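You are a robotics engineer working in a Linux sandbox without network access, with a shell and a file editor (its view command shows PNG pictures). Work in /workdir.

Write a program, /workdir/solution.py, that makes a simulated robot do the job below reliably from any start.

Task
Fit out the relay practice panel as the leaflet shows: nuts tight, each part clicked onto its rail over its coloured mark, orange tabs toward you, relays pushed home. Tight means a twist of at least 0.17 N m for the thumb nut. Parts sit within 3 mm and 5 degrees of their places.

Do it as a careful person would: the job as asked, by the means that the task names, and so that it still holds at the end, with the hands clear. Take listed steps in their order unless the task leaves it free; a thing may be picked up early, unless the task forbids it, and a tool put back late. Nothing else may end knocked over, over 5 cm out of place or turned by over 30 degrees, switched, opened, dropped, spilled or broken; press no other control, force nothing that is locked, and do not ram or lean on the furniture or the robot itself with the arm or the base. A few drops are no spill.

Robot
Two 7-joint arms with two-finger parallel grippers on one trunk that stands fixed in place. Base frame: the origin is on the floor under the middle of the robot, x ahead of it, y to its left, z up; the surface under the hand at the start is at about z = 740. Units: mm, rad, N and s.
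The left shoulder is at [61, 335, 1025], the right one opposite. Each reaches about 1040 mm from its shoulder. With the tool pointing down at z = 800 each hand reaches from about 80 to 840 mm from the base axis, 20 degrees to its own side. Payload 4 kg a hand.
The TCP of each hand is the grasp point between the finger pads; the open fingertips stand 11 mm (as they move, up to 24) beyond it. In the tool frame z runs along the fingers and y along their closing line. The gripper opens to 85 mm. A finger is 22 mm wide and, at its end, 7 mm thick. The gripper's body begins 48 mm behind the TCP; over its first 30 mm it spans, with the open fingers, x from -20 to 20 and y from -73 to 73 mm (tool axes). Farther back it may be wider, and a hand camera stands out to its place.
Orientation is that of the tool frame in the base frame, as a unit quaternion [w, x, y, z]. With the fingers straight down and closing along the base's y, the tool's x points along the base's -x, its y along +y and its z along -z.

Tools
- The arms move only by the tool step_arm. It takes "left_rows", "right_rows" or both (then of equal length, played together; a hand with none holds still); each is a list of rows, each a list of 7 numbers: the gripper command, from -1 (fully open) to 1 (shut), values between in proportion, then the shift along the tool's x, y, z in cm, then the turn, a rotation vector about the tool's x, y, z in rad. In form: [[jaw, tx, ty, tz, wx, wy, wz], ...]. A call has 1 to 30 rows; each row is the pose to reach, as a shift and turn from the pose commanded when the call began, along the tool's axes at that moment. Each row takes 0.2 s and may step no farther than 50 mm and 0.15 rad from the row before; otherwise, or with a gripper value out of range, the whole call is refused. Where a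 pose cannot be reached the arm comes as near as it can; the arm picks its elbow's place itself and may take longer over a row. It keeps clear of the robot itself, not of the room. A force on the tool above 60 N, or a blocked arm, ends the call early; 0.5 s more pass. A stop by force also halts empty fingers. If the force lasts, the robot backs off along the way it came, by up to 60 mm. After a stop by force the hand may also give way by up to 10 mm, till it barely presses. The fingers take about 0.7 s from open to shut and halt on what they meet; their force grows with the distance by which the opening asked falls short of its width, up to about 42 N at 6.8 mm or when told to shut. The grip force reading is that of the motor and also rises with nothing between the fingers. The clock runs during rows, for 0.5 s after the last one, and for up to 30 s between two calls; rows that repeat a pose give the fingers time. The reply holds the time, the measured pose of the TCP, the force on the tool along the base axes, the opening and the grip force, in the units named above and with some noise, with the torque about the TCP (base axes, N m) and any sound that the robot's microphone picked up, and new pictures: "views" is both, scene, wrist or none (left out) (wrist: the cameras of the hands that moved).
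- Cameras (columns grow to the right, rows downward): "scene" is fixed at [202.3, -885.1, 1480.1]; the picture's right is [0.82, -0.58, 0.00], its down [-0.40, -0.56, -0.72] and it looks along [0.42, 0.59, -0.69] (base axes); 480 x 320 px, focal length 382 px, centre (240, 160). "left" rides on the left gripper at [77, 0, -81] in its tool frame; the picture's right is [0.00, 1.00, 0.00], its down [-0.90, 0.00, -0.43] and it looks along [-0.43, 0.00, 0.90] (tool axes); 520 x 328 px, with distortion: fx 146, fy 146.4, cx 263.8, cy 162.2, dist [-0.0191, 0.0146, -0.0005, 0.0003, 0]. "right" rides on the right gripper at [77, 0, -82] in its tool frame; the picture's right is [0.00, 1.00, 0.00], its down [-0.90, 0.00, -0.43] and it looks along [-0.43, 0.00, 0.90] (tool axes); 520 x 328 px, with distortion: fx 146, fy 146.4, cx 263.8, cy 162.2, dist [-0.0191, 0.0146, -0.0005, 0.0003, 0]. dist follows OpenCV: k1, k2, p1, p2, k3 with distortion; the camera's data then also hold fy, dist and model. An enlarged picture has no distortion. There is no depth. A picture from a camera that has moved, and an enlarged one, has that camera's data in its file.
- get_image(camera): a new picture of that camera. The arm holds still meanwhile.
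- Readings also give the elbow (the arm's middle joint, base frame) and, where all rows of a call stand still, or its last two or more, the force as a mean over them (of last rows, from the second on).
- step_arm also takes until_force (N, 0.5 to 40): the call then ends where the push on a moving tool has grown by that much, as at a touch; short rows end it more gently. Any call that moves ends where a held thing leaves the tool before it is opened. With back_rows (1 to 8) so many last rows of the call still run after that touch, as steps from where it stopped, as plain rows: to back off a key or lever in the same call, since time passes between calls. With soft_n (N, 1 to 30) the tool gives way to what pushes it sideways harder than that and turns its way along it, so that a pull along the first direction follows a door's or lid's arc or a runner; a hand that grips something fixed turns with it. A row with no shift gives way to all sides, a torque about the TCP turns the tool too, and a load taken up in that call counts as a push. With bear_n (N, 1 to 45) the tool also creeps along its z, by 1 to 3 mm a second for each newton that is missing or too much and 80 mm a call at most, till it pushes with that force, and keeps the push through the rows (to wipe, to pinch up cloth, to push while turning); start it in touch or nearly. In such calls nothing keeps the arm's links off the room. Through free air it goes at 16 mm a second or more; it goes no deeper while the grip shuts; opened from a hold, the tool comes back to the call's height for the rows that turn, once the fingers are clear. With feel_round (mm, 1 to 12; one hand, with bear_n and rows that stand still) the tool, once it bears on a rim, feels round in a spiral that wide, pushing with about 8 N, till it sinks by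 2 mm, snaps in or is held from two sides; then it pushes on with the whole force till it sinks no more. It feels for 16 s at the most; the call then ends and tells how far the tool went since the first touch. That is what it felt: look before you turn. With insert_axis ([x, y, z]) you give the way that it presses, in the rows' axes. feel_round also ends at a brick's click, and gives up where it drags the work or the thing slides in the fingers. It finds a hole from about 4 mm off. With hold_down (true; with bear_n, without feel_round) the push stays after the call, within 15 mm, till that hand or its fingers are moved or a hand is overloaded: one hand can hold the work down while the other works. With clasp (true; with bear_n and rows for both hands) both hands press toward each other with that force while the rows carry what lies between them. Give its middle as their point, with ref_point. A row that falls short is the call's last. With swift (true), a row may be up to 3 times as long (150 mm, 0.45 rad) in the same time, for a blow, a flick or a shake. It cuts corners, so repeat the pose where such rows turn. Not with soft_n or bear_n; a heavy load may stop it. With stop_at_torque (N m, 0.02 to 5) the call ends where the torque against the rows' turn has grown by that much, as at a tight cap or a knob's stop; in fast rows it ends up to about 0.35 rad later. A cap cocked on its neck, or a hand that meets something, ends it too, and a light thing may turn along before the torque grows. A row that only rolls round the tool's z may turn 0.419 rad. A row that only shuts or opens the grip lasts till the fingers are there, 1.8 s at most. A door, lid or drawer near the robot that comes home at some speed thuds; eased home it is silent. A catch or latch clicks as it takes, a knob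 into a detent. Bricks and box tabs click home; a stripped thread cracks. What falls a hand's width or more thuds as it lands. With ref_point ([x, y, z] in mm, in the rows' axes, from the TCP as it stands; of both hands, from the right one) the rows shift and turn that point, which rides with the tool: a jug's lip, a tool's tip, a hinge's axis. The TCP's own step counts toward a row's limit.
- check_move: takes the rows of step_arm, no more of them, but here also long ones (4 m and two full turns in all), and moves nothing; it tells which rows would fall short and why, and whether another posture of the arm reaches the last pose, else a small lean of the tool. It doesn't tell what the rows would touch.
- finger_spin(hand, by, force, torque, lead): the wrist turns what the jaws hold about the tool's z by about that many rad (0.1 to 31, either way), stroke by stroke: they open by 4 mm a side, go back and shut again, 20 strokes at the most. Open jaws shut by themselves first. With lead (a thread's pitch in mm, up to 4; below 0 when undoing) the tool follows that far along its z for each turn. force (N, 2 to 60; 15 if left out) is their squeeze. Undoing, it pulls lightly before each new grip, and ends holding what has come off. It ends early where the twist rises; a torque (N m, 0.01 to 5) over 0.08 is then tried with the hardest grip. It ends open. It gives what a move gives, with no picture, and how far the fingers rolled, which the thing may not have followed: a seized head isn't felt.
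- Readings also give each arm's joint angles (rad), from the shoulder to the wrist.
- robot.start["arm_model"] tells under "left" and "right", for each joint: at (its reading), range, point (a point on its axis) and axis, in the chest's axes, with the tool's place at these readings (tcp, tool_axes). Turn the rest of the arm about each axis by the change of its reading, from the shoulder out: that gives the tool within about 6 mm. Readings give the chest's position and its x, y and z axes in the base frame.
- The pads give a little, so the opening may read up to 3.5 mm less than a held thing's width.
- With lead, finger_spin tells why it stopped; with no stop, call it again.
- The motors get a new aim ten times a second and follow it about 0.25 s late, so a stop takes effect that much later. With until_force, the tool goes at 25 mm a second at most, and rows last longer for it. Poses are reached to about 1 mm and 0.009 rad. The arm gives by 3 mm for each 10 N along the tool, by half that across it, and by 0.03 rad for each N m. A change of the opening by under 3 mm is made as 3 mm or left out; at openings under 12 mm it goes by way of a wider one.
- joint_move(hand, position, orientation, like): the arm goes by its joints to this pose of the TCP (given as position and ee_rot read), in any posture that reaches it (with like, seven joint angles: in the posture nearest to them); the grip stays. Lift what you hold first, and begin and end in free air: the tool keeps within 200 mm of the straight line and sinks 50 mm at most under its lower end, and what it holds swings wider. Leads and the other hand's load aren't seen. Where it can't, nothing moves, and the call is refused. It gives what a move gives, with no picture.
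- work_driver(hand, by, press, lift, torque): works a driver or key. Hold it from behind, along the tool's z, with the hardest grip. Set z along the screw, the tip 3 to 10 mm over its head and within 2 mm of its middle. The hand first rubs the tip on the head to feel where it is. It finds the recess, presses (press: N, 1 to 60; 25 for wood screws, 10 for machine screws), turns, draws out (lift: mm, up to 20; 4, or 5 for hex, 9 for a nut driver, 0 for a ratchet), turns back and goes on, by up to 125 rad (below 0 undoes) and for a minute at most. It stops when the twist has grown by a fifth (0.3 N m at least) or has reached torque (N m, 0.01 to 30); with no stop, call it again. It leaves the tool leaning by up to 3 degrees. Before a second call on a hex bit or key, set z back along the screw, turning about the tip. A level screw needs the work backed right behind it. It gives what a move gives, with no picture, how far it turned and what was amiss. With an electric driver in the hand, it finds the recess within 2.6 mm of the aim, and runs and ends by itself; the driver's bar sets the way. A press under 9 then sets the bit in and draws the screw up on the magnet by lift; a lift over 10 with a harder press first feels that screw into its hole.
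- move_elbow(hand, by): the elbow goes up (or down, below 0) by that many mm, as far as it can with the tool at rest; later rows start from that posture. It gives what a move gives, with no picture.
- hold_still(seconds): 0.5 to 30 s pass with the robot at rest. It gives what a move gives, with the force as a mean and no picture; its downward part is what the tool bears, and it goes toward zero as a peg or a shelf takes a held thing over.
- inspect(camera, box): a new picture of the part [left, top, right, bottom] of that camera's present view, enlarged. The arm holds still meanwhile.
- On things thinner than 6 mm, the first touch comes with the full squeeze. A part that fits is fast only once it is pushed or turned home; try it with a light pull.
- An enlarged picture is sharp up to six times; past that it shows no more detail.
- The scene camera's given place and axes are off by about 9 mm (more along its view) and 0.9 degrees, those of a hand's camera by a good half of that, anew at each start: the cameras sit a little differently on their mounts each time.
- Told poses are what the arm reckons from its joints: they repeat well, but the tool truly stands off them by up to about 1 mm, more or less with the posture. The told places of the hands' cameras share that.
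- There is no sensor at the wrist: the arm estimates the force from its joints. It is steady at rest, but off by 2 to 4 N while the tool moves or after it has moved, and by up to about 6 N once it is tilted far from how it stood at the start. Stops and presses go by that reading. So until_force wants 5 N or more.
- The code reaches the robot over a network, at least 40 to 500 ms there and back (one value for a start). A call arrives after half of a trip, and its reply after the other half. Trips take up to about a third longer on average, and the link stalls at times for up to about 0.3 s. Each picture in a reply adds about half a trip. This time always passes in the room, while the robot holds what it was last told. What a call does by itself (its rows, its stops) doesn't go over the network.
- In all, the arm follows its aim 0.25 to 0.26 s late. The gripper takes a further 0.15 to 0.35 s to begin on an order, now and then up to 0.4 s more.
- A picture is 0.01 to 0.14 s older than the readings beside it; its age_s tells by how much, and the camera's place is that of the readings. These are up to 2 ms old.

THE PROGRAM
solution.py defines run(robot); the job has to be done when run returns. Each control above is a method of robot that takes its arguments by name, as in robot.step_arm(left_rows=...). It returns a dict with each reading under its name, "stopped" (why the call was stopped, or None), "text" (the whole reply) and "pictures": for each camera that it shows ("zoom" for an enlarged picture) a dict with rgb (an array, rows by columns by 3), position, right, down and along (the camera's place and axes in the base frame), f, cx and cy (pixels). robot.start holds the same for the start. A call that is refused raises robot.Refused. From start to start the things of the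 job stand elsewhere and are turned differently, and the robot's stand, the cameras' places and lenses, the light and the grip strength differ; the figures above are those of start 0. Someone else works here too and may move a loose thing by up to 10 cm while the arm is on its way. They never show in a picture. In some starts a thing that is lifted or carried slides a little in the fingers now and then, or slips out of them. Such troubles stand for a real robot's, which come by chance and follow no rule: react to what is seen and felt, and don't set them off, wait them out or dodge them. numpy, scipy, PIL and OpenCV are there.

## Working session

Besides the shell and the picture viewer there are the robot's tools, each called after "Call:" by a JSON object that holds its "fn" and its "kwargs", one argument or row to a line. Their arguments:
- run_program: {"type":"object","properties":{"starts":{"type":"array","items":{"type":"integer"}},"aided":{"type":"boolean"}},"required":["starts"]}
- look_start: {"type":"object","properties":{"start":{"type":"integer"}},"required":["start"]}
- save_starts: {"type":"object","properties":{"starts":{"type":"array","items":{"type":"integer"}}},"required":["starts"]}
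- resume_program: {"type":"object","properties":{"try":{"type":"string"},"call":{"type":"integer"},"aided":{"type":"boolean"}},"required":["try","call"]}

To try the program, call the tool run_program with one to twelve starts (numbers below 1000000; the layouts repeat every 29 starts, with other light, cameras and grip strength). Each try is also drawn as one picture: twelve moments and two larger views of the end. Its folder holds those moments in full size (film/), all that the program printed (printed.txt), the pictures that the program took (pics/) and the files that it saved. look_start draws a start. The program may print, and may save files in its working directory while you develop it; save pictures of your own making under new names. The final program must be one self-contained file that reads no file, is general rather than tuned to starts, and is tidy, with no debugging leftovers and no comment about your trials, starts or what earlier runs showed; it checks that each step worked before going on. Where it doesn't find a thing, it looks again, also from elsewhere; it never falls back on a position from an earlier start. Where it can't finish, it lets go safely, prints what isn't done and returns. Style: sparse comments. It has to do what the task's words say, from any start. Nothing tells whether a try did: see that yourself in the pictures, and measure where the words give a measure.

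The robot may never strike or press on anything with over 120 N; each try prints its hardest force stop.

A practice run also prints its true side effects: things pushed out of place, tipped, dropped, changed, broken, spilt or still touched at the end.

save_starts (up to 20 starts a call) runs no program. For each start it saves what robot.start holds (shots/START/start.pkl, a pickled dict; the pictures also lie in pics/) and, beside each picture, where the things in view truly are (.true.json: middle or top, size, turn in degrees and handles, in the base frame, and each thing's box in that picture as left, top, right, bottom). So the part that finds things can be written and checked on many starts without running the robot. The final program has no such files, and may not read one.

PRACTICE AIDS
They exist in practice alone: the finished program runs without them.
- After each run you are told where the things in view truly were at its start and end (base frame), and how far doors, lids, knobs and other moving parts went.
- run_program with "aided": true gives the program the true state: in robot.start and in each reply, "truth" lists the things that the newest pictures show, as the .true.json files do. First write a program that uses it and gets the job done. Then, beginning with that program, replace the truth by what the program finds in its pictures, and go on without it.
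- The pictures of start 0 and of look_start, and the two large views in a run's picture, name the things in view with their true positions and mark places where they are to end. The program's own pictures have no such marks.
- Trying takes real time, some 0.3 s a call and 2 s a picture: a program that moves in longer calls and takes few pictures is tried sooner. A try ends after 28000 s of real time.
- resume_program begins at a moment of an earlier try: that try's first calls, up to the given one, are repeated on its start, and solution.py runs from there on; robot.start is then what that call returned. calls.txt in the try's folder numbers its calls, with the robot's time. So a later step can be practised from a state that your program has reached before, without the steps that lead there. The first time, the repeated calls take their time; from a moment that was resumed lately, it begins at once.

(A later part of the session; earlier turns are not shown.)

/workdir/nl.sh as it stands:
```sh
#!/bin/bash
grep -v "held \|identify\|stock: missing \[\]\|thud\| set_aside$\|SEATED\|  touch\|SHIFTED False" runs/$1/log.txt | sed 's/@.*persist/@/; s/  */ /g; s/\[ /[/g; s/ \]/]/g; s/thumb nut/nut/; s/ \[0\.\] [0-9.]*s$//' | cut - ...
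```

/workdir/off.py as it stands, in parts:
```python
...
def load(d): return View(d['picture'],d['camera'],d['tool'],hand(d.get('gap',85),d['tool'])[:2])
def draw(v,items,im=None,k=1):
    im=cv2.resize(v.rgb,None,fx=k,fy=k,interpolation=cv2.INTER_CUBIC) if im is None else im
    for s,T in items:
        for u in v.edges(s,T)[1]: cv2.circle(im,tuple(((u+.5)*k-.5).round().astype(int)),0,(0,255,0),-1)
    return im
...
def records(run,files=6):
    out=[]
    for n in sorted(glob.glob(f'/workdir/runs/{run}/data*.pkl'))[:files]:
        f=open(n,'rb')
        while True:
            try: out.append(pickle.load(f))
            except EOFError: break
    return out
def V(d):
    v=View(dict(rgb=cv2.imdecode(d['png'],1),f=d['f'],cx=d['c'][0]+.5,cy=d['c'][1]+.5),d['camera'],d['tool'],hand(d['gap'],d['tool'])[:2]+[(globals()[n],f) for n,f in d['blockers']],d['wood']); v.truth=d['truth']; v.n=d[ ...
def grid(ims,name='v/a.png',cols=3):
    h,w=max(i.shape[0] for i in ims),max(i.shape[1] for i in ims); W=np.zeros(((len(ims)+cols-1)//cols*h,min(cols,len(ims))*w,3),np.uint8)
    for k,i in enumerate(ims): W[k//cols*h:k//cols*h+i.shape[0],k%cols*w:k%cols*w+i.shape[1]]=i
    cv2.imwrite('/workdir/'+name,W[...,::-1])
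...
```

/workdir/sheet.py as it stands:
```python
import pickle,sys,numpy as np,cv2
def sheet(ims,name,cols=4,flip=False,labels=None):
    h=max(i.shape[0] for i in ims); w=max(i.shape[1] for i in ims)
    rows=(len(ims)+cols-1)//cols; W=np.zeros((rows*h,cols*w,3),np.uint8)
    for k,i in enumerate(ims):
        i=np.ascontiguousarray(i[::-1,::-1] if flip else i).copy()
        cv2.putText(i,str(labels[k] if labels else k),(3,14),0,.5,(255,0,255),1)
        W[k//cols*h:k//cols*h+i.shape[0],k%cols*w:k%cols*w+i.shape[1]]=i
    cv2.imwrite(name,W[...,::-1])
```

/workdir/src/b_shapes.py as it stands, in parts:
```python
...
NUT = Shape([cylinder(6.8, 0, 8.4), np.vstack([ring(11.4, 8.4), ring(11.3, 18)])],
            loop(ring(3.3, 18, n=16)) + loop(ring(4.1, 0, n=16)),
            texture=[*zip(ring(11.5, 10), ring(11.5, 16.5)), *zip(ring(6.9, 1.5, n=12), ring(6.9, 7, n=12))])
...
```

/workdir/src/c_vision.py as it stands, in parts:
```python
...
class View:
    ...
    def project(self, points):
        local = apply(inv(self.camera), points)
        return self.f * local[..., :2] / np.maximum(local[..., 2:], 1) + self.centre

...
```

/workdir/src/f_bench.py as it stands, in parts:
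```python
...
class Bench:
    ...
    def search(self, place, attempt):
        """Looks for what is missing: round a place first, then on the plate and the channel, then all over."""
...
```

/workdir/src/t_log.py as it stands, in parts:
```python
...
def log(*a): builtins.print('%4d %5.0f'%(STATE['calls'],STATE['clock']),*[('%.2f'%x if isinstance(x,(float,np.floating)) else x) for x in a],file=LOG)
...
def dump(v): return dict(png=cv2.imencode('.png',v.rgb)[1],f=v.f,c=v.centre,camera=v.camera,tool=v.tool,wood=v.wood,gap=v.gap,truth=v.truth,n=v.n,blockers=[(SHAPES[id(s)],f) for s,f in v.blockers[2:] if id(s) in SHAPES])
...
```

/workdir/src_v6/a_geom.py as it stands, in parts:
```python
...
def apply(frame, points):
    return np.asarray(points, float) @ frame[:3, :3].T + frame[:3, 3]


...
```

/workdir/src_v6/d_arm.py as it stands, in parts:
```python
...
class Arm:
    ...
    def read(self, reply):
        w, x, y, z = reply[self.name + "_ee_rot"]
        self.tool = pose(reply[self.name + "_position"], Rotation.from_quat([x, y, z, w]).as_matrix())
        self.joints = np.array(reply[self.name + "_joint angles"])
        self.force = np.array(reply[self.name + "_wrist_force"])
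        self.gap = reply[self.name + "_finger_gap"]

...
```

```bash
cd /workdir && for s in 49 37 32; do echo "#### $s"; ./nl.sh 033_start$s | grep -v "stock: missing\|changes\|None\| take " | sed 's/TROUBLE something has been moved.*/MOVED/; s/ room / r/; s/ cost / c/' | cut -c1-110 | head -75; done
```

```text
#### 49
 204 287 ===== nut real 393 cpu 65
 204 287 stroke left [0. 47.] 9 9 [653.3 -40.7] 95.00
 216 306 pick nut [678.7 407.8 749.] left y[1 0 0] z[0. -0.2 -1.] w23 c3.77 r30.00
 229 339 DROP nut [653.5 -134.6 820.5]
 246 368 tumbled nut [651. -146.9 760.] -> 0.53 [649.7 -147.5 770.3] [0.8 0.3 0.5]
 246 368 pick nut [649.7 -147.5 770.3] right y[0 -1 0] z[-0.9 0. -0.5] w23 c18.66 r1.12
 270 417 pick nut [556.6 -253.3 750.3] right y[0 1 0] z[0.2 -0. -1.] w23 c3.60 r5.45
 283 450 DROP nut [611.9 -9.7 819.4]
 299 475 tumbled nut [609.9 -25. 766.] -> 0.59 [610.8 -23.6 775.5] [-0.4 0.8 0.4]
 299 475 pick nut [610.8 -23.6 775.5] left y[-1 0 0] z[0.4 -0.8 -0.5] w23 c17.67 r1.82
 323 522 tumbled nut [626. 256. 758.] -> 0.40 [623.6 252. 751.4] [0.4 0.9 -0.]
 323 522 pick nut [502.8 375.3 749.] left y[1 0 0] z[0. -0.2 -1.] w23 c3.77 r30.00
 334 546 DROP nut [580.8 12.2 812.8]
 344 557 tumbled nut [528. 8. 758.] -> 0.40 [524. 6. 753.9] [0.9 0.3 0.1]
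 344 557 pick nut [477.2 278. 749.] left y[1 0 0] z[0. -0.2 -1.] w23 c3.77 r30.00
 354 579 seat left y[1 0 0] z[0. -0.2 -1.] w23
 368 593 ===== nut real 753 cpu 114
 370 596 pick nut [623.7 252. 751.4] left y[0 1 0] z[1. 0. 0.] w14 c4.92 r14.73
 380 614 hand_over [616.4 240.4 849.1] y[1 1 0] z[0. 0. -1.] w23 4.92
 395 643 DROP nut [609.5 -78.7 816.2]
 412 669 tumbled nut [611.1 -76. 772.] -> 0.52 [609.9 -79.5 775.] [0.1 0.1 1.]
 412 669 pick nut [609.9 -79.5 775.] right y[0 1 0] z[0. 0. -1.] w23 c3.05 r3.21
 414 678 MOVED
 425 695 tumbled nut [528. 8. 758.] -> 0.41 [523.8 7. 753.3] [-0.4 -0.9 0.1]
 425 695 pick nut [609.9 -79.5 775.] right y[0 1 0] z[0. 0. -1.] w23 c3.05 r3.21
 430 709 MOVED
 443 730 tumbled nut [528. 8. 758.] -> 0.41 [523.8 6.9 753.] [-0.9 0.4 0.1]
 452 746 tumbled nut [611.1 -76.3 772.] -> 0.53 [609.9 -79.5 774.8] [0.1 0.1 1.]
 452 746 pick nut [609.9 -79.5 774.8] right y[0 1 0] z[0. 0. -1.] w23 c3.11 r3.03
 463 772 DROP nut [582.3 -2.6 860.9]
 480 805 tumbled nut [583.3 -12.3 772.] -> 0.65 [583.1 -12.5 771.1] [-0.1 0.1 1.]
 480 805 pick nut [583.1 -12.5 771.1] right y[1 0 0] z[0. 0. -1.] w23 c3.76 r1.43
 492 833 DROP nut [730.3 -114.6 859.3]
 508 858 tumbled nut [746.6 -141.1 757.] -> 0.46 [746.2 -144.2 769.3] [-0. 0. -1.]
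 508 858 pick nut [746.2 -144.2 769.3] right y[-1 -1 0] z[0.2 -0.1 1.] w14 c7.60 r5.65
 518 876 hand_over [566. -232.8 854.9] y[-1 0 0] z[0. -0.5 -0.9] w23 6.46
 548 930 pick nut [560. -234.4 749.] right y[1 1 0] z[0. 0. -1.] w23 c1.93 r23.87
 558 952 seat right y[0 1 0] z[-0. 0. -1.] w23
 572 970 ===== nut real 1166 cpu 164
 574 972 pick nut [818.6 306.6 749.] left y[0 -1 0] z[0.2 0. -1.] w23 c3.73 r17.51
 603 1018 tumbled nut [606.7 -50.5 769.] -> 0.57 [605.1 -51.9 778.2] [0.3 -0.3 -0.9]
 603 1018 pick nut [605.1 -51.9 778.2] right y[1 0 0] z[-0.1 0.2 1.] w14 c6.38 r7.30
 610 1034 TROUBLE the fingers did not shut on the part as they should @ advance fetch pick take
 626 1052 tumbled nut [611.1 -57. 763.] -> 0.45 [610.4 -57.4 773.1] [-0. -0. -1.]
 626 1052 pick nut [610.4 -57.4 773.1] right y[0 1 0] z[0. 0. 1.] w14 c4.86 r5.36
 649 1098 pick nut [561.1 -234.7 749.] right y[1 0 0] z[0. 0. 1.] w14 c4.60 r28.49
 670 1130 pick nut [565.6 -237.8 749.] right y[-1 0 0] z[0. 0. 1.] w14 c4.60 r26.81
 691 1160 pick nut [573.2 -237.4 749.] right y[1 0 0] z[0. 0. 1.] w14 c4.60 r28.80
 701 1178 hand_over [568. -233. 930.] y[1 0 0] z[0. 0. -1.] w23 4.60
 732 1247 pick nut [628.4 242.1 749.] left y[1 0 0] z[0. 0. -1.] w23 c1.60 r27.62
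 755 1290 pick nut [587.8 238.1 749.] left y[0 1 0] z[0. 0. 1.] w14 c4.76 r8.69
 765 1307 hand_over [604. 135. 930.] y[1 0 0] z[0. 0. -1.] w23 4.76
 780 1335 DROP nut [647.4 -124.7 821.4]
 794 1350 tumbled nut [643.9 -124.2 769.] -> 0.62 [638.7 -128.6 770.6] [-0.1 -0.1 1.]
 794 1350 pick nut [638.7 -128.6 770.6] right y[1 0 0] z[0. 0.2 -1.] w23 c5.36 r1.04
 805 1370 DROP nut [600.8 -30.3 813.4]
 819 1388 tumbled nut [610.9 -31.4 766.] -> 0.59 [608.7 -31.7 775.4] [0.8 0.1 0.6]
 819 1388 pick nut [608.7 -31.7 775.4] left y[0 -1 0] z[-1. 0. 0.] w23 c15.85 r1.37
 823 1402 MOVED
 891 1471 pick nut [608.7 -31.7 775.4] left y[0 1 0] z[-1. 0. 0.] w23 c15.79 r1.52
 917 1524 tumbled nut [564. -234. 758.] -> 0.41 [560.9 -234.1 749.9] [-0.4 0.8 0.5]
 917 1524 pick nut [560.8 -234.1 750.3] right y[0 -1 0] z[0.5 0. -0.9] w23 c5.42 r8.17
 927 1548 seat right y[0 -1 0] z[0.5 0. -0.9] w23
 947 1570 ===== nut real 1832 cpu 272
 949 1573 pick nut [523.8 6.9 753.] left y[-1 -1 0] z[0.9 -0.5 0.] w23 c15.32 r2.70
 973 1617 tumbled nut [632. 244. 758.] -> 0.34 [627. 241.1 756.5] [-0.4 -0.9 -0.]
 973 1617 pick nut [626.6 243. 751.4] left y[0 1 0] z[1. 0. 0.] w14 c5.76 r25.18
 996 1654 pick nut [628.9 242.2 751.4] left y[0 1 0] z[1. 0. 0.] w14 c5.76 r18.57
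1006 1669 hand_over [605.9 131.5 848.2] y[0 1 0] z[-0.2 0. -1.] w23 5.76
1022 1702 DROP nut [666.7 41.9 860.3]
1034 1720 tumbled nut [676. 154. 758.] -> 0.30 [675.5 158.8 751.3] [-0.2 1. -0.]
     33 1034 1720 TROUBLE the nut cannot be taken hold of @ advance fetch
1100 1824 TROUBLE the nut cannot be taken hold of @
1100 1824 GIVE UP nut the thumb nut cannot be taken hold of
1103 1829 TROUBLE test over @ _run_module_as_main _run_code <module> run run
#### 37
 205 286 ===== nut real 372 cpu 70
 207 288 pick nut [293.5 186.3 749.] right y[1 0 0] z[0. 0. -1.] w23 c1.60 r30.00
 212 300 MOVED
 224 316 pick nut [483.9 437.5 749.] left y[1 1 0] z[0. 0. -1.] w23 c1.75 r30.00
 235 337 DROP nut [424.8 -47.7 851.3]
 253 366 tumbled nut [402.2 -87.1 760.] -> 0.44 [400.2 -86.4 769.5] [0. 0. -1.]
 253 366 pick nut [400.2 -86.4 769.5] left y[1 0 0] z[0. 0. 1.] w14 c4.60 r7.65
 264 390 hand_over [480. 85. 930.] y[1 0 0] z[0. 0. -1.] w23 4.60
 294 448 pick nut [476.1 84.9 749.] right y[1 0 0] z[0. 0. -1.] w23 c1.60 r24.18
 317 483 pick nut [473.4 80.8 749.] right y[-1 0 0] z[0. 0. -1.] w23 c1.60 r25.14
 329 508 DROP nut [512.4 1.5 823.1]
 341 525 tumbled nut [506. 46. 758.] -> 0.30 [504.9 44.4 750.7] [-0.5 -0.8 -0.]
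 341 525 pick nut [419.2 374.7 749.] left y[1 1 0] z[0. 0. -1.] w23 c1.77 r14.57
 352 552 DROP nut [491.5 -42.3 815.5]
 373 587 tumbled nut [486.3 -59.4 763.] -> 0.49 [486.5 -56.7 770.1] [0.4 -0.8 0.5]
 373 587 pick nut [486.5 -56.7 770.1] right y[-1 0 0] z[-0.2 0.4 -0.9] w23 c12.48 r0.75
 375 596 MOVED
 387 612 tumbled nut [506. 44. 758.] -> 0.29 [504.6 44.4 751.5] [0.4 0.9 -0.]
 387 612 tumbled clear relay [506. 44. 758.] -> 0.26 [503. 32.6 775.6] [0.3 1. -0.] [-3.8 -3.9 -4.3 -4.6] 3.4s
 392 629 pick nut [486.5 -56.7 770.1] right y[-1 0 0] z[-0.2 0.4 -0.9] w23 c12.48 r0.75
 402 648 hand_over [620.1 -25.6 858.3] y[1 0 0] z[0.1 -0.2 1.] w14 8.38
 415 667 hand_over [463.9 99. 930.8] y[-1 0 0] z[0. 0. -1.] w23 4.60
 430 689 seat right y[-1 0 0] z[-0. 0.1 -1.] w23
 445 710 ===== nut real 867 cpu 148
 447 712 pick nut [467.4 372.6 749.] left y[1 0 0] z[0. 0. -1.] w23 c1.60 r22.12
 460 741 DROP nut [413. -25.6 827.]
 475 766 tumbled nut [431.8 -28.8 763.] -> 0.60 [427.5 -27.8 774.1] [-0.8 -0.4 0.5]
 475 766 pick nut [427.5 -27.8 774.1] left y[0 1 0] z[0.8 0.4 -0.5] w23 c17.98 r1.06
 499 817 tumbled nut [592. 78. 758.] -> 0.35 [590.7 75.5 751.8] [0.5 -0.9 -0.]
 499 817 pick nut [361.5 263. 750.3] left y[0 1 0] z[0.2 -0. -1.] w23 c3.38 r14.08
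 510 846 DROP nut [469.3 -127. 824.7]
 522 869 tumbled nut [506. 44. 758.] -> 0.27 [504.9 44.6 751.1] [0.7 0.7 -0.]
 522 869 tumbled clear relay [506. 44. 758.] -> 0.28 [504.1 34.1 770.5] [0.2 0. -1.] [-2.5 -4.5 -3.5 -3.5] 3.3
 579 931 pick nut [590.8 75.6 751.4] left y[0 1 0] z[1. 0. 0.] w14 c4.60 r18.77
 590 955 hand_over [466.4 96.4 924.1] y[1 0 0] z[0. 0. -1.] w23 4.60
 605 985 DROP nut [365.9 -6.5 821.9]
 619 1004 tumbled nut [472.8 -122.5 772.] -> 0.58 [468.8 -125.3 773.8] [-0. 0. 1.]
 625 1017 tumbled nut [362. 5.4 763.] -> 0.53 [356.8 6.8 770.] [-0.5 -0.8 0.5]
 625 1017 pick nut [468.8 -125.3 773.8] left y[0 -1 0] z[0. 0. -1.] w23 c3.30 r1.75
 636 1043 seat left y[0 -1 0] z[-0.1 0. -1.] w23
 650 1057 ===== nut real 1262 cpu 215
 652 1060 pick nut [356.8 6.8 770.] left y[-1 0 0] z[0.2 0.4 -0.9] w23 c12.40 r0.94
 662 1076 hand_over [462.1 81.2 930.6] y[1 0 0] z[-0.1 0.2 1.] w14 8.38
 676 1103 hand_over [465.1 81.1 929.6] y[0 1 0] z[-0.2 0. -1.] w23 5.38
 694 1144 DROP nut [423.1 -43.9 836.4]
 712 1176 tumbled nut [465.3 -29.1 766.] -> 0.44 [463.4 -28.9 769.6] [-0. -0.1 1.]
 712 1176 pick nut [463.4 -28.9 769.6] left y[0 1 0] z[-0.2 -0.1 -1.] w23 c13.45 r0.81
 742 1234 tumbled nut [465.9 -29. 766.] -> 0.46 [464.2 -28.6 768.] [0. -0.2 1.]
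 742 1234 pick nut [504.8 44.7 751.4] left y[0 0 -1] z[1. 0. 0.] w18 c3.83 r3.91
     33  766 1285 TROUBLE the nut cannot be taken hold of @ advance fetch
 832 1620 TROUBLE the nut cannot be taken hold of @
 832 1620 GIVE UP nut the thumb nut cannot be taken hold of
 836 1627 ===== nut real 1986 cpu 512
 838 1629 pick nut [475.8 86.8 751.4] left y[0 1 0] z[1. 0. 0.] w14 c4.60 r24.37
 849 1649 hand_over [482.4 82.4 849.1] y[1 0 0] z[0. 0. -1.] w23 4.60
 865 1682 DROP nut [514.4 -115.6 831.3]
 880 1704 tumbled nut [511.3 -116.5 772.] -> 0.55 [510.8 -117.4 774.3] [0.1 -0. 1.]
 880 1704 pick nut [510.8 -117.4 774.3] left y[0 1 0] z[0. 0. -1.] w23 c2.99 r2.51
 893 1730 DROP nut [448.8 -137.9 825.3]
 908 1751 tumbled nut [455.6 -156. 760.] -> 0.55 [454.7 -155.1 770.5] [-0.5 -0.7 0.5]
 908 1751 pick nut [454.7 -155.1 770.5] right y[0 -1 0] z[0.8 0.4 -0.5] w23 c17.99 r1.02
 934 1809 tumbled nut [474. 82. 758.] -> 0.35 [474. 81.2 751.9] [-0.9 0.5 0.]
 934 1809 pick nut [474.1 81. 751.4] left y[0 1 0] z[1. 0. 0.] w14 c4.60 r27.00
 944 1831 hand_over [482.4 80.4 849.1] y[1 0 0] z[0. 0. -1.] w23 4.60
 960 1864 DROP nut [437.7 -56.9 859.2]
 974 1881 tumbled nut [445.6 -69.7 760.] -> 0.47 [443.4 -68.9 770.] [-0.1 0.9 0.5]
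 974 1881 pick nut [443.4 -68.9 770.] left y[-1 0 0] z[0. -0.7 -0.7] w23 c16.51 r2.23
 999 1928 pick nut [476. 80.9 749.] left y[1 0 0] z[0. 0. -1.] w23 c1.60 r25.11
      2 1009 1942 seat left y[1 0 0] z[0. -0. -1.] w23
1026 1963 TROUBLE test over @ _run_module_as_main _run_code <module> run run
1027 1967 end real 2346 cpu 559 MB 263
#### 32
 207 298 ===== nut real 393 cpu 67
 209 300 pick nut [316.6 522. 749.] left y[1 1 0] z[0. 0. -1.] w23 c1.60 r30.00
 220 320 DROP nut [471.6 -11.7 824.8]
 238 348 tumbled nut [497.3 -48.4 763.] -> 0.59 [495.1 -47.2 770.2] [-0.2 0.9 0.5]
 238 348 pick nut [495.1 -47.2 770.2] right y[1 0 0] z[0. -0.7 -0.7] w23 c16.96 r1.11
 265 387 tumbled nut [492.6 -47.3 763.] -> 0.58 [491.2 -45.8 769.2] [0.9 -0.1 0.5]
 265 387 pick nut [504.2 432.5 749.] left y[1 0 0] z[0. 0. -1.] w23 c0.00 r28.91
 277 416 DROP nut [486.8 -56.7 823.6]
 294 444 tumbled nut [488.1 -67.6 760.] -> 0.37 [487.2 -89.9 768.3] [0. 0.1 1.]
 356 519 pick nut [487.2 -89.9 768.3] left y[0 -1 0] z[0. 0. -1.] w23 c1.67 r5.83
 359 534 MOVED
 377 560 tumbled nut [488.5 -67. 760.] -> 0.35 [487.8 -86.6 766.8] [-0. 0.4 0.9]
 431 617 pick nut [334.4 419.8 749.] left y[1 0 0] z[0. 0. -1.] w23 c0.00 r30.00
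 443 654 DROP nut [504.9 18.5 819.2]
 459 675 tumbled nut [496.1 -55.1 760.] -> 0.62 [487.9 -40.3 770.] [0.8 -0.3 0.5]
 521 744 pick nut [352.3 276.6 749.] left y[1 0 0] z[0. 0. -1.] w23 c0.00 r30.00
 532 776 seat left y[1 0 0] z[-0. -0. -1.] w23
 546 789 ===== nut real 986 cpu 194
 621 884 TROUBLE the nut cannot be taken hold of @ advance fetch
 703 1003 TROUBLE the nut cannot be taken hold of @ advance fetch
 792 1134 TROUBLE the nut cannot be taken hold of @ advance fetch
 872 1245 TROUBLE the nut cannot be taken hold of @ advance fetch
 874 1258 GIVE UP nut 
 877 1263 ===== nut real 1544 cpu 352
     40  879 1266 TROUBLE the nut cannot be taken hold of @ advance fetch
 959 1528 TROUBLE the nut cannot be taken hold of @
 959 1528 GIVE UP nut the thumb nut cannot be taken hold of
 962 1533 ===== nut real 1893 cpu 529
 964 1536 GIVE UP nut the thumb nut is not to be seen
```

```bash
cd /workdir && export OMP_NUM_THREADS=1 && cat > n1.py <<'EOF'
from off import *
cases=[]
for s in (60,69,49,37,32):
    run=f'033_start{s}'
    for t,d in records(run,20):
        if t=='tumbled' and d['name']=='thumb nut' and d['frame'] is not None:
            n=d['views'][1]['n']; tr=d['views'][1]['truth'] or []
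            mid=apply(d['frame'],NUT.middle)
            near=[x for x in tr if 'nut' in x['name'] and np.linalg.norm(np.array(x['middle'])-mid)<25]
            cases.append((run,n,d,near[0] if near else None))
pickle.dump(cases,open('runs/nutcases.pkl','wb'))
print(len(cases)); print(cases[0][3])
seen=set(); ims=[]
for run,n,d,tr in cases:
    key=(run,tuple(np.round(np.array(tr['middle'])/3))) if tr else (run,n)
    if key in seen: continue
    seen.add(key); mid=apply(d['frame'],NUT.middle)
    print(len(ims),run[-2:],n,mid,tr and np.array(tr['middle'])-mid,d['frame'][:3,2],tr and tr.get('size'))
    pair=[]
    for x in d['views'][:2]:
        v=V(x); im=draw(v,[(NUT,d['frame'])],k=2); c=(v.project(mid[None])[0]*2).astype(int); im=cv2.copyMakeBorder(im,200,200,200,200,0); pair.append(cv2.resize(im[c[1]+80:c[1]+320,c[0]+80:c[0]+320],(150,150),interpolation=cv2.INTER_AREA))
    im=np.hstack(pair); cv2.putText(im,str(len(ims)),(2,14),0,.5,(255,0,0),2); ims.append(im)
grid(ims,'v/a.png',5)
EOF
python3 n1.py
```

```text
Traceback (most recent call last):
  File "/workdir/n1.py", line 9, in <module>
    near=[x for x in tr if 'nut' in x['name'] and np.linalg.norm(np.array(x['middle'])-mid)<25]
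                                                                          ~^^^^^^^^^^
KeyError: 'middle'
```

```bash
cd /workdir && export OMP_NUM_THREADS=1 && python3 -c "
import json,glob
d=json.load(open(glob.glob('shots/0/pics/*left*.true.json')[0])); print([x for x in (d if isinstance(d,list) else d['things']) if 'nut' in x['name']][:1])"
```

```text
[{'name': 'thumb nut', 'centre': [516.0, 390.0, 749.0], 'size': [24.0, 24.0, 18.0], 'yaw': 127.0, 'tilt': 0, 'foot_top_z': [740.0, 758.0], 'box': [385, 116, 400, 127]}]
```

```bash
cd /workdir && export OMP_NUM_THREADS=1 && sed -i "s/'middle'/'centre'/g; s/tr and tr.get('size')/tr and tr.get('tilt')/" n1.py && python3 n1.py
```

```text
67
None
0 60 293 [563.22 160.51 772.52] None [-0.81 -0.55 -0.21] None
1 60 326 [561.57 162.38 775.38] None [0.85 0.5  0.16] None
2 60 345 [563.42 159.25 775.54] None [-0.82 -0.53 -0.21] None
3 60 361 [561.37 162.21 776.38] None [0.84 0.51 0.16] None
4 60 382 [561.2  163.6  772.08] None [-0.78 -0.58 -0.22] None
5 60 399 [561.43 162.08 775.85] None [0.84 0.52 0.14] None
6 60 427 [561.48 163.77 768.82] None [-0.79 -0.58 -0.18] None
7 60 448 [562.44 161.59 771.49] None [-0.8  -0.56 -0.2 ] None
8 60 465 [562.04 163.13 768.41] None [-0.8  -0.56 -0.21] None
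9 60 482 [561.49 162.28 775.96] None [0.85 0.51 0.13] None
10 60 501 [562.21 161.84 772.89] None [0.84 0.52 0.15] None
11 60 587 [663.75 156.42 770.74] None [0.86 0.26 0.45] None
12 60 643 [621.66 112.58 776.04] None [-0.78  0.63 -0.  ] None
13 60 693 [623.04 116.95 775.24] None [-0.1  -0.99 -0.02] None
14 60 712 [623.04 116.93 775.41] None [-0.11 -0.99 -0.02] None
15 60 731 [623.2  117.02 775.5 ] None [-0.11 -0.99 -0.02] None
16 60 751 [623.14 116.87 775.3 ] None [-0.11 -0.99 -0.02] None
17 60 770 [622.97 116.96 775.02] None [-0.1  -0.99 -0.02] None
18 60 786 [623.   116.98 774.88] None [-0.11 -0.99 -0.02] None
19 60 802 [622.97 116.79 775.46] None [-0.11 -0.99 -0.02] None
20 60 818 [622.97 117.01 775.45] None [-0.11 -0.99 -0.02] None
21 60 837 [623.01 116.99 775.16] None [-0.11 -0.99 -0.02] None
22 60 856 [623.15 116.78 775.83] None [-0.1  -0.99 -0.02] None
23 60 875 [623.13 117.11 774.94] None [-0.11 -0.99 -0.02] None
24 60 972 [526.84 110.82 773.64] None [-0.64 -0.63  0.44] None
25 60 1133 [512.65  35.2  775.14] [ 0.35 -0.2  -0.14] [ 0.9  -0.14  0.42] 65
26 69 260 [707.37  -4.12 769.07] [-0.37  0.12 -0.07] [-0.01 -0.   -1.  ] 180
27 69 303 [ 657.05 -100.5   768.67] [-0.05  0.5   0.33] [-0.02  0.01 -1.  ] 180
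28 69 345 [570.39 -38.47 775.14] [-0.39  0.47 -0.14] [-0.7 -0.4  0.6] 52
29 49 246 [ 649.66 -147.52  770.25] [-0.66  1.52 -0.25] [-0.11 -0.88  0.46] 62
30 49 299 [610.78 -23.58 775.47] [-0.78  1.58 -0.47] [-0.32 -0.84  0.43] 64
31 49 323 [623.64 251.99 751.43] [ 0.36  1.01 -0.43] [-0.9   0.43 -0.01] 90
32 49 344 [524.05   6.03 753.94] [-1.05  0.97 -2.94] [0.95 0.29 0.14] 90
33 49 412 [609.92 -79.48 774.96] [ 0.08  1.48 -1.96] [0.07 0.06 1.  ] 0
34 49 480 [583.09 -12.55 771.15] [-0.09  0.55 -1.15] [-0.14 -0.04  0.99] 7
35 49 508 [ 746.24 -144.22  769.33] [-0.24  1.22 -0.33] [-0.01 -0.   -1.  ] 180
36 49 603 [605.07 -51.91 778.2 ] [-0.07  1.91 -1.2 ] [-0.38 -0.04 -0.92] 158
37 49 626 [610.44 -57.35 773.14] [-0.44  1.35 -0.14] [-0.04  0.   -1.  ] 180
38 49 794 [ 638.72 -128.56  770.6 ] [ 0.28  1.56 -0.6 ] [0.14 0.02 0.99] 6
39 49 819 [608.66 -31.72 775.42] [-0.66  1.72 -0.42] [ 0.8  -0.03  0.6 ] 53
40 49 917 [ 560.88 -234.14  749.93] [0.12 1.14 0.07] [0.88 0.08 0.46] 62
41 49 973 [626.97 241.06 756.52] [-0.97  2.94 -5.52] [-0.92 -0.38 -0.04] 90
42 49 1034 [675.51 158.78 751.29] [-0.51  0.22 -0.29] [ 0.87 -0.5  -0.  ] 90
43 37 253 [400.2  -86.45 769.54] [ 0.8   0.45 -0.54] [-0.02  0.01 -1.  ] 180
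44 37 341 [504.86  44.41 750.73] [0.14 0.59 0.27] [-0.89  0.45 -0.01] 90
45 37 373 [486.53 -56.73 770.15] [ 0.47  0.73 -0.15] [-0.03 -0.89  0.46] 62
46 37 475 [427.51 -27.76 774.08] [ 0.49  0.76 -0.08] [ 0.79 -0.41  0.45] 62
47 37 499 [590.7   75.52 751.83] [ 0.3   0.48 -0.83] [-0.71  0.7  -0.02] 90
48 37 619 [ 468.77 -125.35  773.76] [ 1.23  0.35 -0.76] [0.05 0.02 1.  ] 0
49 37 625 [356.76   6.83 770.04] [ 0.24  0.17 -0.04] [0.23 0.86 0.46] 62
50 37 712 [463.41 -28.89 769.56] [-0.41  0.89  3.44] [-0.06  0.09  0.99] 180
51 37 742 [464.23 -28.58 767.96] [-0.23 -0.42  7.04] [-0.14 -0.08  0.99] 170
52 37 880 [ 510.82 -117.36  774.28] [ 0.18  0.36 -1.28] [-0.05 -0.07  1.  ] 0
53 37 908 [ 454.74 -155.15  770.47] [ 0.26  0.15 -0.47] [-0.63 -0.63  0.46] 62
54 37 934 [474.03  81.16 751.9 ] [ 0.97 -0.16 -0.9 ] [-1.    0.01  0.  ] 90
55 37 974 [443.36 -68.86 770.04] [ 0.64  0.86 -0.04] [ 0.01 -0.89  0.46] 62
56 32 238 [495.09 -47.21 770.16] [-0.09  0.21 -0.16] [ 0.87 -0.17  0.46] 62
57 32 265 [491.24 -45.77 769.21] [-0.24  0.77  0.79] [ 0.1  -0.88  0.47] 62
58 32 294 [487.25 -89.89 768.3 ] [-0.25 -0.11  0.7 ] [-0.06 -0.02  1.  ] 180
59 32 459 [487.91 -40.28 770.01] [ 0.09  0.28 -0.01] [ 0.13 -0.88  0.46] 62
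```

View /workdir/v/a.png

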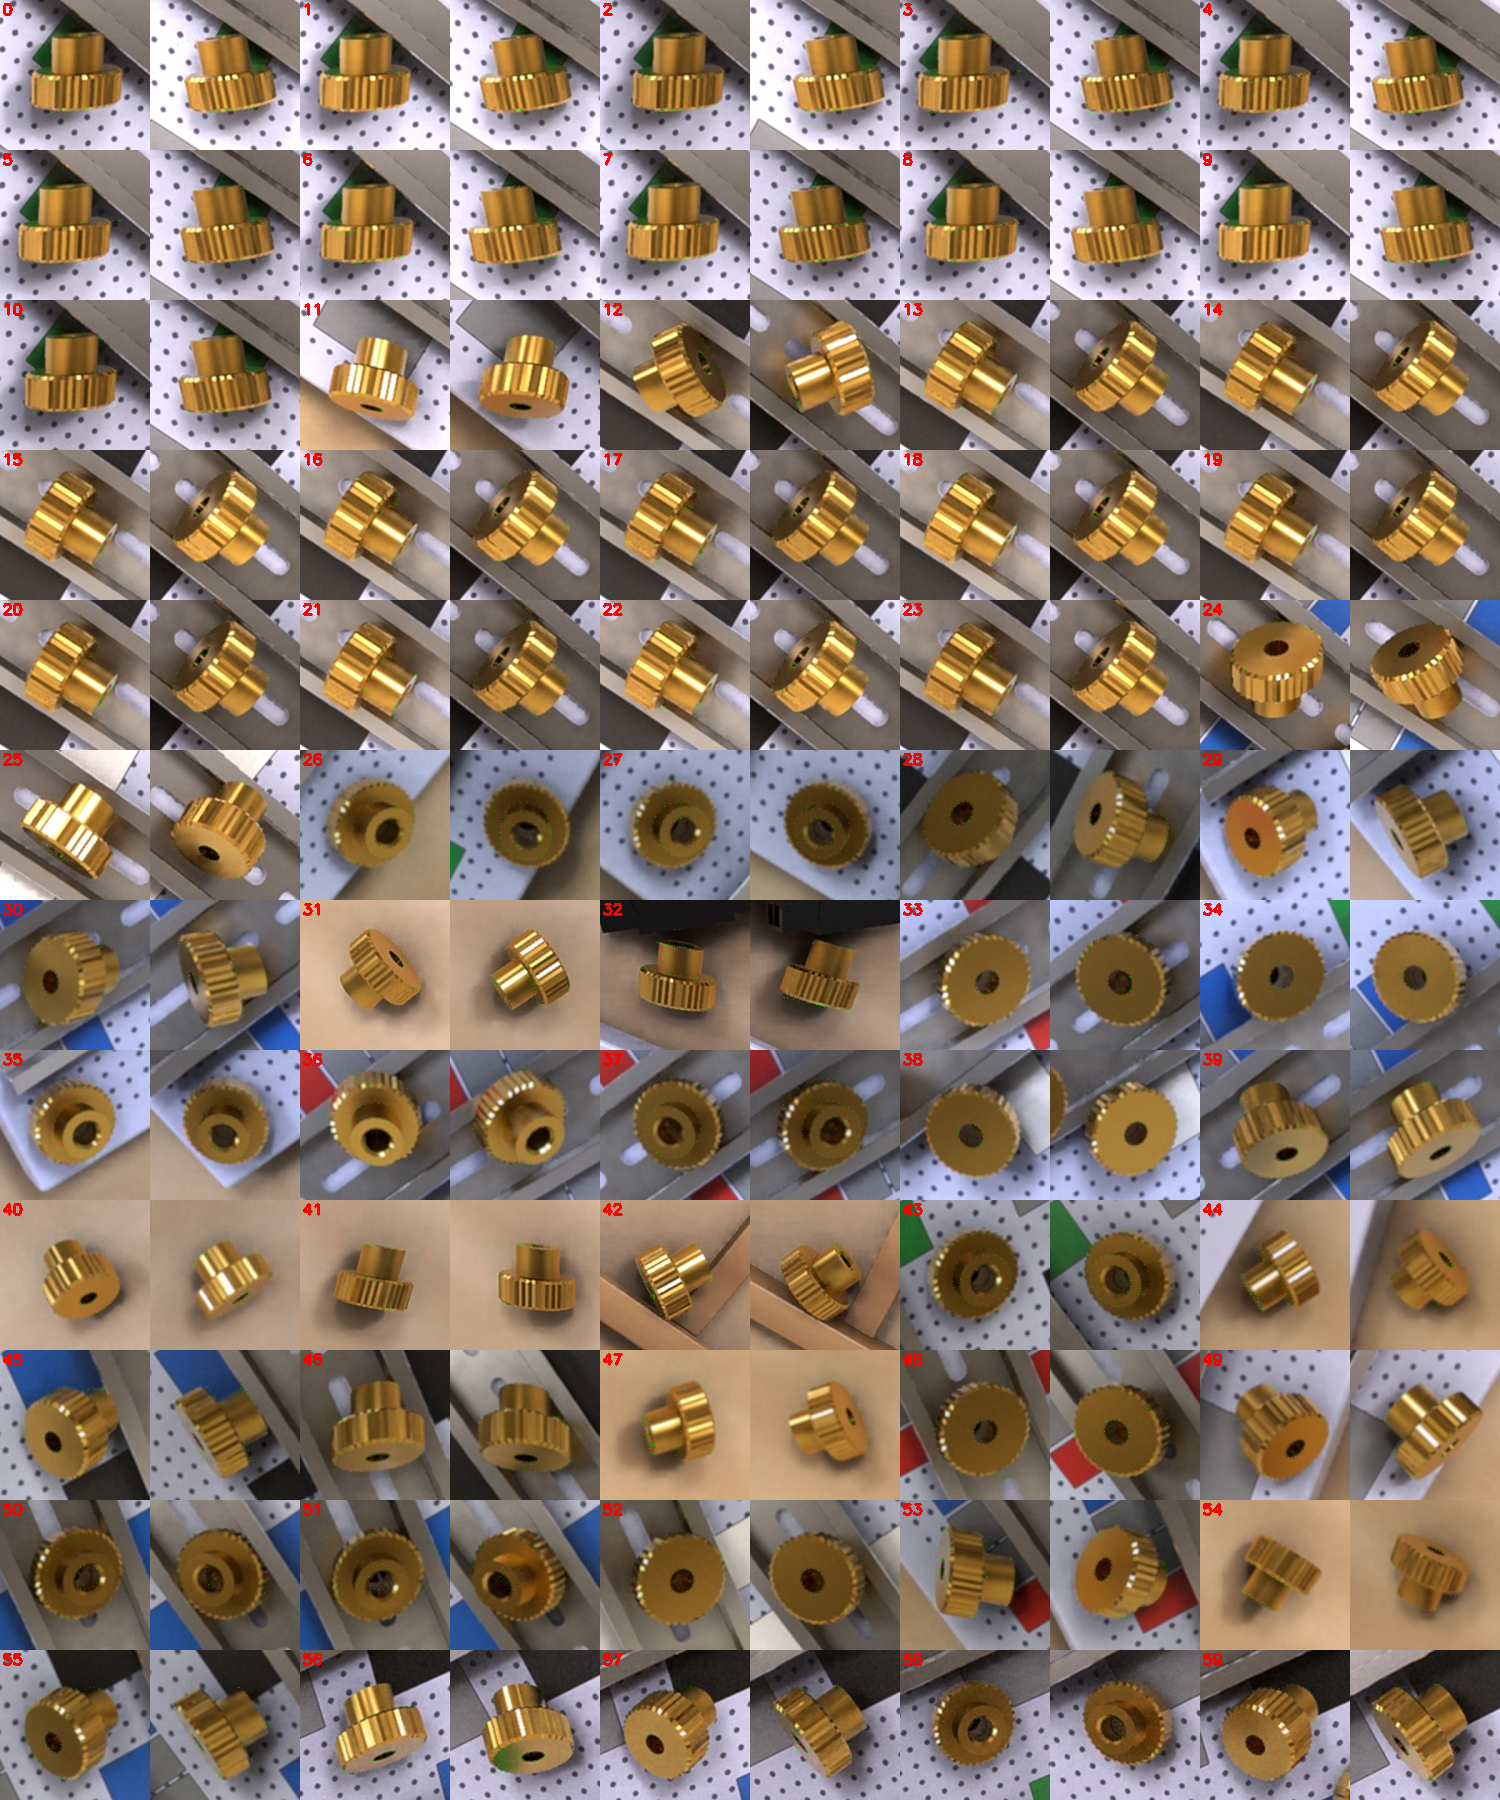

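```bash
cd /workdir && for s in 60 49 37; do echo "### $s"; grep -B5 "slipped out\|left the\|leaves" runs/033_start$s/log.txt | grep -v "identify\|stock\|^--" | sed 's/@.*persist/@/; s/  */ /g; s/\[ /[/g; s/ \]/]/g; s/thumb nut/nut/' | cut -c1-150 | head -42; done; sed -n '/^def fit_in_hand/,/^def fit_dots/p' src/c_vision.py
```

```text
### 60
 213 343 SEATED [-0.2 -0.3 -0. -0. 0. 0.] 0.69
 213 343 ===== nut real 434 cpu 76
 216 353 pick nut [448.1 591. 749.] left y[1 0 0] z[0. 0. -1.] w23 cost 1.60 room 30.00
 224 373 take [-0.2 -0.3 0.3 -0.2 -0. 0.2] gap 22.40 F [1. -0.6 0.]
 227 376 held [-0.7 0.6 0. -0. 0. 0.] 0.79
 228 379 > step_arm stopped in row 5 (left hand): the held thing left the tool; the commanded pose is now the measured one ['heard: thud']
 228 379 TROUBLE the left arm stopped: stopped in row 5 (left hand): the held thing left the tool; the commanded pose is now the measured one @ advanc
 244 403 pick nut [609.8 489.1 749.] left y[1 0 0] z[0. 0. -1.] w23 cost 1.60 room 20.09
 252 425 take [-0.4 -0.6 0.1 0.1 0.1 0.1] gap 24.00 F [0.7 -2.6 0.5]
 254 428 > step_arm stopped in row 6 (left hand): the held thing left the tool; the commanded pose is now the measured one []
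 254 428 TROUBLE the left arm stopped: stopped in row 6 (left hand): the held thing left the tool; the commanded pose is now the measured one @ advanc
 968 1818 changes [802]
 972 1823 tumbled nut [527.2 108.3 766.] -> 0.63 [526.8 110.8 773.6] [0.8 0.3 0.4] [0.] 2.5s
 972 1823 pick nut [646.2 504.7 749.] left y[1 0 0] z[0. 0. 1.] w14 cost 0.00 room 12.11
 979 1840 take [0.5 -0.2 -0.4 -0.3 0.2 0.1] gap 12.80 F [0.4 -0.5 1.2]
 981 1844 > step_arm stopped in row 8 (left hand): the held thing left the tool; the commanded pose is now the measured one ['heard: thud']
 981 1844 TROUBLE the left arm stopped: stopped in row 8 (left hand): the held thing left the tool; the commanded pose is now the measured one @ advan
1129 2200 changes [1122]
1133 2205 tumbled nut [516.7 34.9 766.] -> 0.53 [512.7 35.2 775.1] [-0.8 0.4 0.4] [0.] 2.5s
1133 2205 pick nut [512.7 35.2 775.1] left y[-1 -1 0] z[0.9 -0.5 0.] w23 cost 15.64 room 1.90
1140 2224 take [0.2 -1.6 -0.4 -0.1 -0.1 0.1] gap 21.90 F [1.3 -0.7 2.6]
1142 2228 > step_arm stopped in row 8 (left hand): the held thing left the tool; the commanded pose is now the measured one []
1142 2228 TROUBLE the left arm stopped: stopped in row 8 (left hand): the held thing left the tool; the commanded pose is now the measured one @ advan
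### 49
 572 970 SEATED [0.4 -0.1 5.8 0. -0. 0.3] 0.51
 572 970 ===== nut real 1166 cpu 164
 574 972 pick nut [818.6 306.6 749.] left y[0 -1 0] z[0.2 0. -1.] w23 cost 3.73 room 17.51
 582 990 take [-0.5 -0. 0.7 -0.1 -0.1 0.] gap 21.90 F [-0.6 0.3 1.7]
 585 994 held [1.2 0. -0.3 -0. 1.7 -0.] 0.69
 586 997 > step_arm stopped in row 11 (left hand): the held thing left the tool; the commanded pose is now the measured one ['heard: thud']
 586 997 TROUBLE the left arm stopped: stopped in row 11 (left hand): the held thing left the tool; the commanded pose is now the measured one @ advan
 639 1088 touch [-0.5 -0.1 -9.9 0.1 -0. 0.1] [-0.1 -1.3 3.1]
 649 1098 pick nut [561.1 -234.7 749.] right y[1 0 0] z[0. 0. 1.] w14 cost 4.60 room 28.49
 656 1113 take [-0.3 -0.1 0.6 0.2 0.3 -0.2] gap 12.90 F [1. -1.9 2.3]
 658 1117 > step_arm stopped in row 8 (right hand): the held thing left the tool; the commanded pose is now the measured one []
 658 1117 TROUBLE the right arm stopped: stopped in row 8 (right hand): the held thing left the tool; the commanded pose is now the measured one @ adv
 670 1130 pick nut [565.6 -237.8 749.] right y[-1 0 0] z[0. 0. 1.] w14 cost 4.60 room 26.81
 677 1144 take [-0.4 -0.3 -0.3 0.1 0.1 0.] gap 12.30 F [0.5 -0.8 4.2]
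 679 1147 > step_arm stopped in row 5 (right hand): the held thing left the tool; the commanded pose is now the measured one []
 679 1147 TROUBLE the right arm stopped: stopped in row 5 (right hand): the held thing left the tool; the commanded pose is now the measured one @ adv
 721 1230 touch [0.3 -0.1 -7.8 0.1 0.1 -0.] [-2.1 1.5 1.3]
 732 1247 pick nut [628.4 242.1 749.] left y[1 0 0] z[0. 0. -1.] w23 cost 1.60 room 27.62
 740 1268 take [-0.8 -0.2 0.3 0.2 -0.4 0.2] gap 21.90 F [0.6 1.6 1.8]
 742 1271 > step_arm stopped in row 8 (left hand): the held thing left the tool; the commanded pose is now the measured one []
 742 1271 TROUBLE the left arm stopped: stopped in row 8 (left hand): the held thing left the tool; the commanded pose is now the measured one @ advan
### 37
 282 432 touch [-0. -0.3 -8.3 -0.1 0.1 0.] [0.9 -0.8 1.]
 294 448 pick nut [476.1 84.9 749.] right y[1 0 0] z[0. 0. -1.] w23 cost 1.60 room 24.18
 302 464 take [-0.2 0.3 -1. 0. 0.1 0.] gap 23.90 F [1.1 0.3 0.5]
 304 466 > step_arm stopped in row 1 (right hand): the held thing left the tool; the commanded pose is now the measured one []
 304 466 TROUBLE the right arm stopped: stopped in row 1 (right hand): the held thing left the tool; the commanded pose is now the measured one @ adva
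 707 1168 changes [742, 639]
 712 1176 tumbled nut [465.3 -29.1 766.] -> 0.44 [463.4 -28.9 769.6] [-0. -0.1 1.] [0.] 2.6s
 712 1176 pick nut [463.4 -28.9 769.6] left y[0 1 0] z[-0.2 -0.1 -1.] w23 cost 13.45 room 0.81
 720 1199 take [-0.4 -1. 0.6 -0. -0. -0.2] gap 22.40 F [0. -0.1 0.9]
 722 1202 > step_arm stopped in row 4 (left hand): the held thing left the tool; the commanded pose is now the measured one []
 722 1202 TROUBLE the left arm stopped: stopped in row 4 (left hand): the held thing left the tool; the commanded pose is now the measured one @ advan
def fit_in_hand(shape, guess, view):
    """The pose of a part between the pads, where it may have slid. One picture tells small changes of depth poorly."""
    axes, middle = view.tool[:3, :3], apply(guess, shape.middle)
    ray = unit(middle - view.camera[:3, 3])
    roll = 0.2 if shape is RAIL else 1e-4

    def refit(frame):
        for reach in (1.8, 0.8):
            frame, score = fit(shape, frame, [view], (20, 20, 20, 1e-4, 0.2, roll), axes, reach)
        return frame, score

    if shape is RAIL:
        guess = guess @ shift(x=max((0, -25, 25), key=lambda x: refit(guess @ shift(x=x))[1] - 0.04 * bool(x)))
    best, score = refit(guess)
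    if score < 0.72:
        trials = [pose(middle + aside * np.cross(ray, axes[:, 1]) + depth * ray, rotation(pitch * axes[:, 1]))
                  @ pose(-middle) @ guess
                  for aside in range(-10, 11, 2) for depth in (-7, 0, 7) for pitch in (-0.16, -0.08, 0, 0.08, 0.16)]
        trials.sort(key=lambda frame: -edge_score(shape, frame, [view], 1.0))
        slid, slid_score = best_of(map(refit, trials[:5]))
        if slid_score > score + 0.04:
            best, score = slid, slid_score
    kept, kept_score = fit(shape, guess, [view], (20, 20, 0.003, 1e-4, 1e-4, roll), axes, 1.5)
    deeper = (apply(best, shape.middle) - apply(kept, shape.middle)) @ ray
    unsure = shape is CLEAR_RELAY and abs(deeper) < 4 and score < kept_score + 0.2
    return (kept, kept_score) if unsure or score < kept_score + 0.04 else (best, score)


def edge_field(view, middle, half, cell):
    """Edges seen from above on a grid round middle, as vectors at twice the angle of their normal."""
    steps = (np.arange(4 * half + 2) - 2 * half - 0.5) * cell / 2
    pixels = view.project(middle + np.dstack(np.broadcast_arrays(steps[None], steps[:, None], 0)))
    gx, gy = gradients(sample(view.rgb, pixels))
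    field = np.dstack([(gx * gx - gy * gy).sum(2), 2 * (gx * gy).sum(2)])
    field /= np.linalg.norm(field, axis=2, keepdims=True) + 50
    field *= cv2.erode(view.covers(pixels).astype(np.uint8), np.ones((5, 5)))[..., None]
    return cv2.resize(cv2.GaussianBlur(field, (0, 0), 1.6), (2 * half + 1,) * 2, interpolation=cv2.INTER_AREA)


def match(shape, frames, view, radius, keep=3, finest=1.0):
    """Slides each trial pose level by up to radius; returns those that lie best on the edges."""
    middle = apply(frames[0], shape.middle)
    middle[2] = (middle[2] + 2 * apply(frames[0], shape.corners)[:, 2].max()) / 3
    cell = np.clip(shape.radius / 28, finest, 2.7)
    slide, half = int(radius / cell) + 1, int(1.4 * shape.radius / cell) + 3
    field = np.moveaxis(edge_field(view, middle, half + slide, cell), 2, 0).copy()
    windows = np.lib.stride_tricks.sliding_window_view(field, (2 * slide + 1,) * 2, axis=(1, 2))
    step = 1 + len(shape.points) // 300
    points, tangents = (np.vstack(both)[::step] for both in zip((shape.points, shape.tangents), shape.texture))
    found = []
    for frame in frames:
        seen = ~shape.hides(apply(inv(frame), view.camera[:3, 3]), points)
        flat = view.flatten(apply(frame, points[seen]), middle[2])
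        run = unit(view.flatten(apply(frame, (points + tangents)[seen]), middle[2]) - flat)
        u, v = np.clip(((flat - middle[:2]) / cell + half).round().astype(int), 0, 2 * half).T
        once = np.unique(u * 1000 + v, return_index=True)[1]
        template = np.array([run[:, 1] ** 2 - run[:, 0] ** 2, -2 * run[:, 0] * run[:, 1]], np.float32)
        _, score, _, place = cv2.minMaxLoc(np.tensordot(template[:, once], windows[:, v[once], u[once]]))
        found.append((score / (len(once) + 1), shift(*(np.array(place) - slide) * cell) @ frame))
    best = []
    for _, frame in sorted(found, key=lambda item: -item[0]):
        if len(best) < keep and all(apart(frame, other)[1] > 0.3 or apart(frame, other)[0] > 12 for other in best):
            best.append(frame)
    return best


def all_headings(shape, rest, place, level, count=0):
    """A shape that rests as given on a level, with its middle over place, turned every way."""
    middle = apply(rest, shape.middle)
    lying = shift(-middle[0], -middle[1], -apply(rest, shape.corners)[:, 2].min()) @ rest
    count = count or 4 * int(min(20, shape.radius / 3))
    return [shift(place[0], place[1], level) @ turn(z=2 * PI * k / count) @ lying for k in range(count)]


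def fit_dots(shape, guess, views, spread):
```

```bash
cd /workdir && cat > n2.py <<'EOF'
import glob,re,collections,numpy as np
C=collections.defaultdict(collections.Counter); S=collections.defaultdict(list)
for f in sorted(glob.glob('runs/0[23][234783]_start*/log.txt')):
    L=open(f).read().split('\n'); kind=None; c=collections.defaultdict(collections.Counter); any_=0; w=''
    for i,l in enumerate(L):
        m=re.search(r' pick ([a-z ]+) \[',l)
        if m: kind=m.group(1).split()[-1]
        m=re.search(r' (pick|hand_over) .* w(\d+)',l)
        if m: w=m.group(2) if kind=='nut' else ''
        if kind is None: continue
        k=kind+w
        if '  take' in l: c[k]['take']+=1
        if '>' in l and 'left the tool' in l: c[k]['drop']+=1; any_+=1
        if 'SHIFTED' in l:
            h=[x for x in L[i-3:i] if 'held' in x]
            if h:
                v=np.array(re.findall(r'-?\d+\.\d*',h[-1].split('held')[1]),float)
                if np.linalg.norm(v[:3])>3: c[k]['slide']+=1; any_+=1; S[k].append(v[[0,2,4]])
    if any_>=3:
        for k in c: C[k]+=c[k]
np.set_printoptions(precision=1,suppress=True,linewidth=200)
for k in C: print(k,dict(C[k]),'slide z',np.sort(np.array(S[k])[:,1])[::max(1,len(S[k])//12)] if S[k] else '')
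EOF
python3 n2.py
```

```text
rail {'take': 62, 'drop': 6, 'slide': 5} slide z [-7.7 -4.5 -4.  -3.3  6.5]
nut23 {'take': 150, 'drop': 28, 'slide': 20} slide z [-13.2  -8.6  -5.2  -4.2  -3.9  -3.4  -2.6   2.7   2.8   2.9   3.4   3.4   3.6   3.6   3.8   3.8   3.9   3.9   4.   12. ]
nut14 {'take': 49, 'slide': 3, 'drop': 6} slide z [-3.4 -2.3 11.1]
breaker {'take': 23, 'slide': 3, 'drop': 6} slide z [-2.3  4.9  9.2]
bar {'take': 38, 'slide': 8, 'drop': 4} slide z [-5.9 -4.7 -0.2  2.   2.8  3.   3.9  4.3]
block {'take': 162, 'slide': 10, 'drop': 16} slide z [-2.7  2.8  2.9  2.9  3.2  3.4  3.4  3.6  3.6  3.9  4. ]
base {'take': 110, 'slide': 9, 'drop': 8} slide z [-2.5 -1.7 -0.   2.2  2.8  2.9  3.1  3.7  4.2  4.7  8.3]
relay {'take': 110, 'drop': 4, 'slide': 20} slide z [-12.5  -9.9  -9.8  -9.   -7.   -6.8  -5.1  -4.6  -3.    2.5   3.1   3.5   3.7   3.7   3.8   4.    5.1   5.5   5.8   6.1   7.8  12.2]
timer {'take': 38, 'drop': 10, 'slide': 3} slide z [2.  2.5 2.6 2.8]
nut18 {'take': 2, 'slide': 2} slide z [-7.9 -4.4]
```

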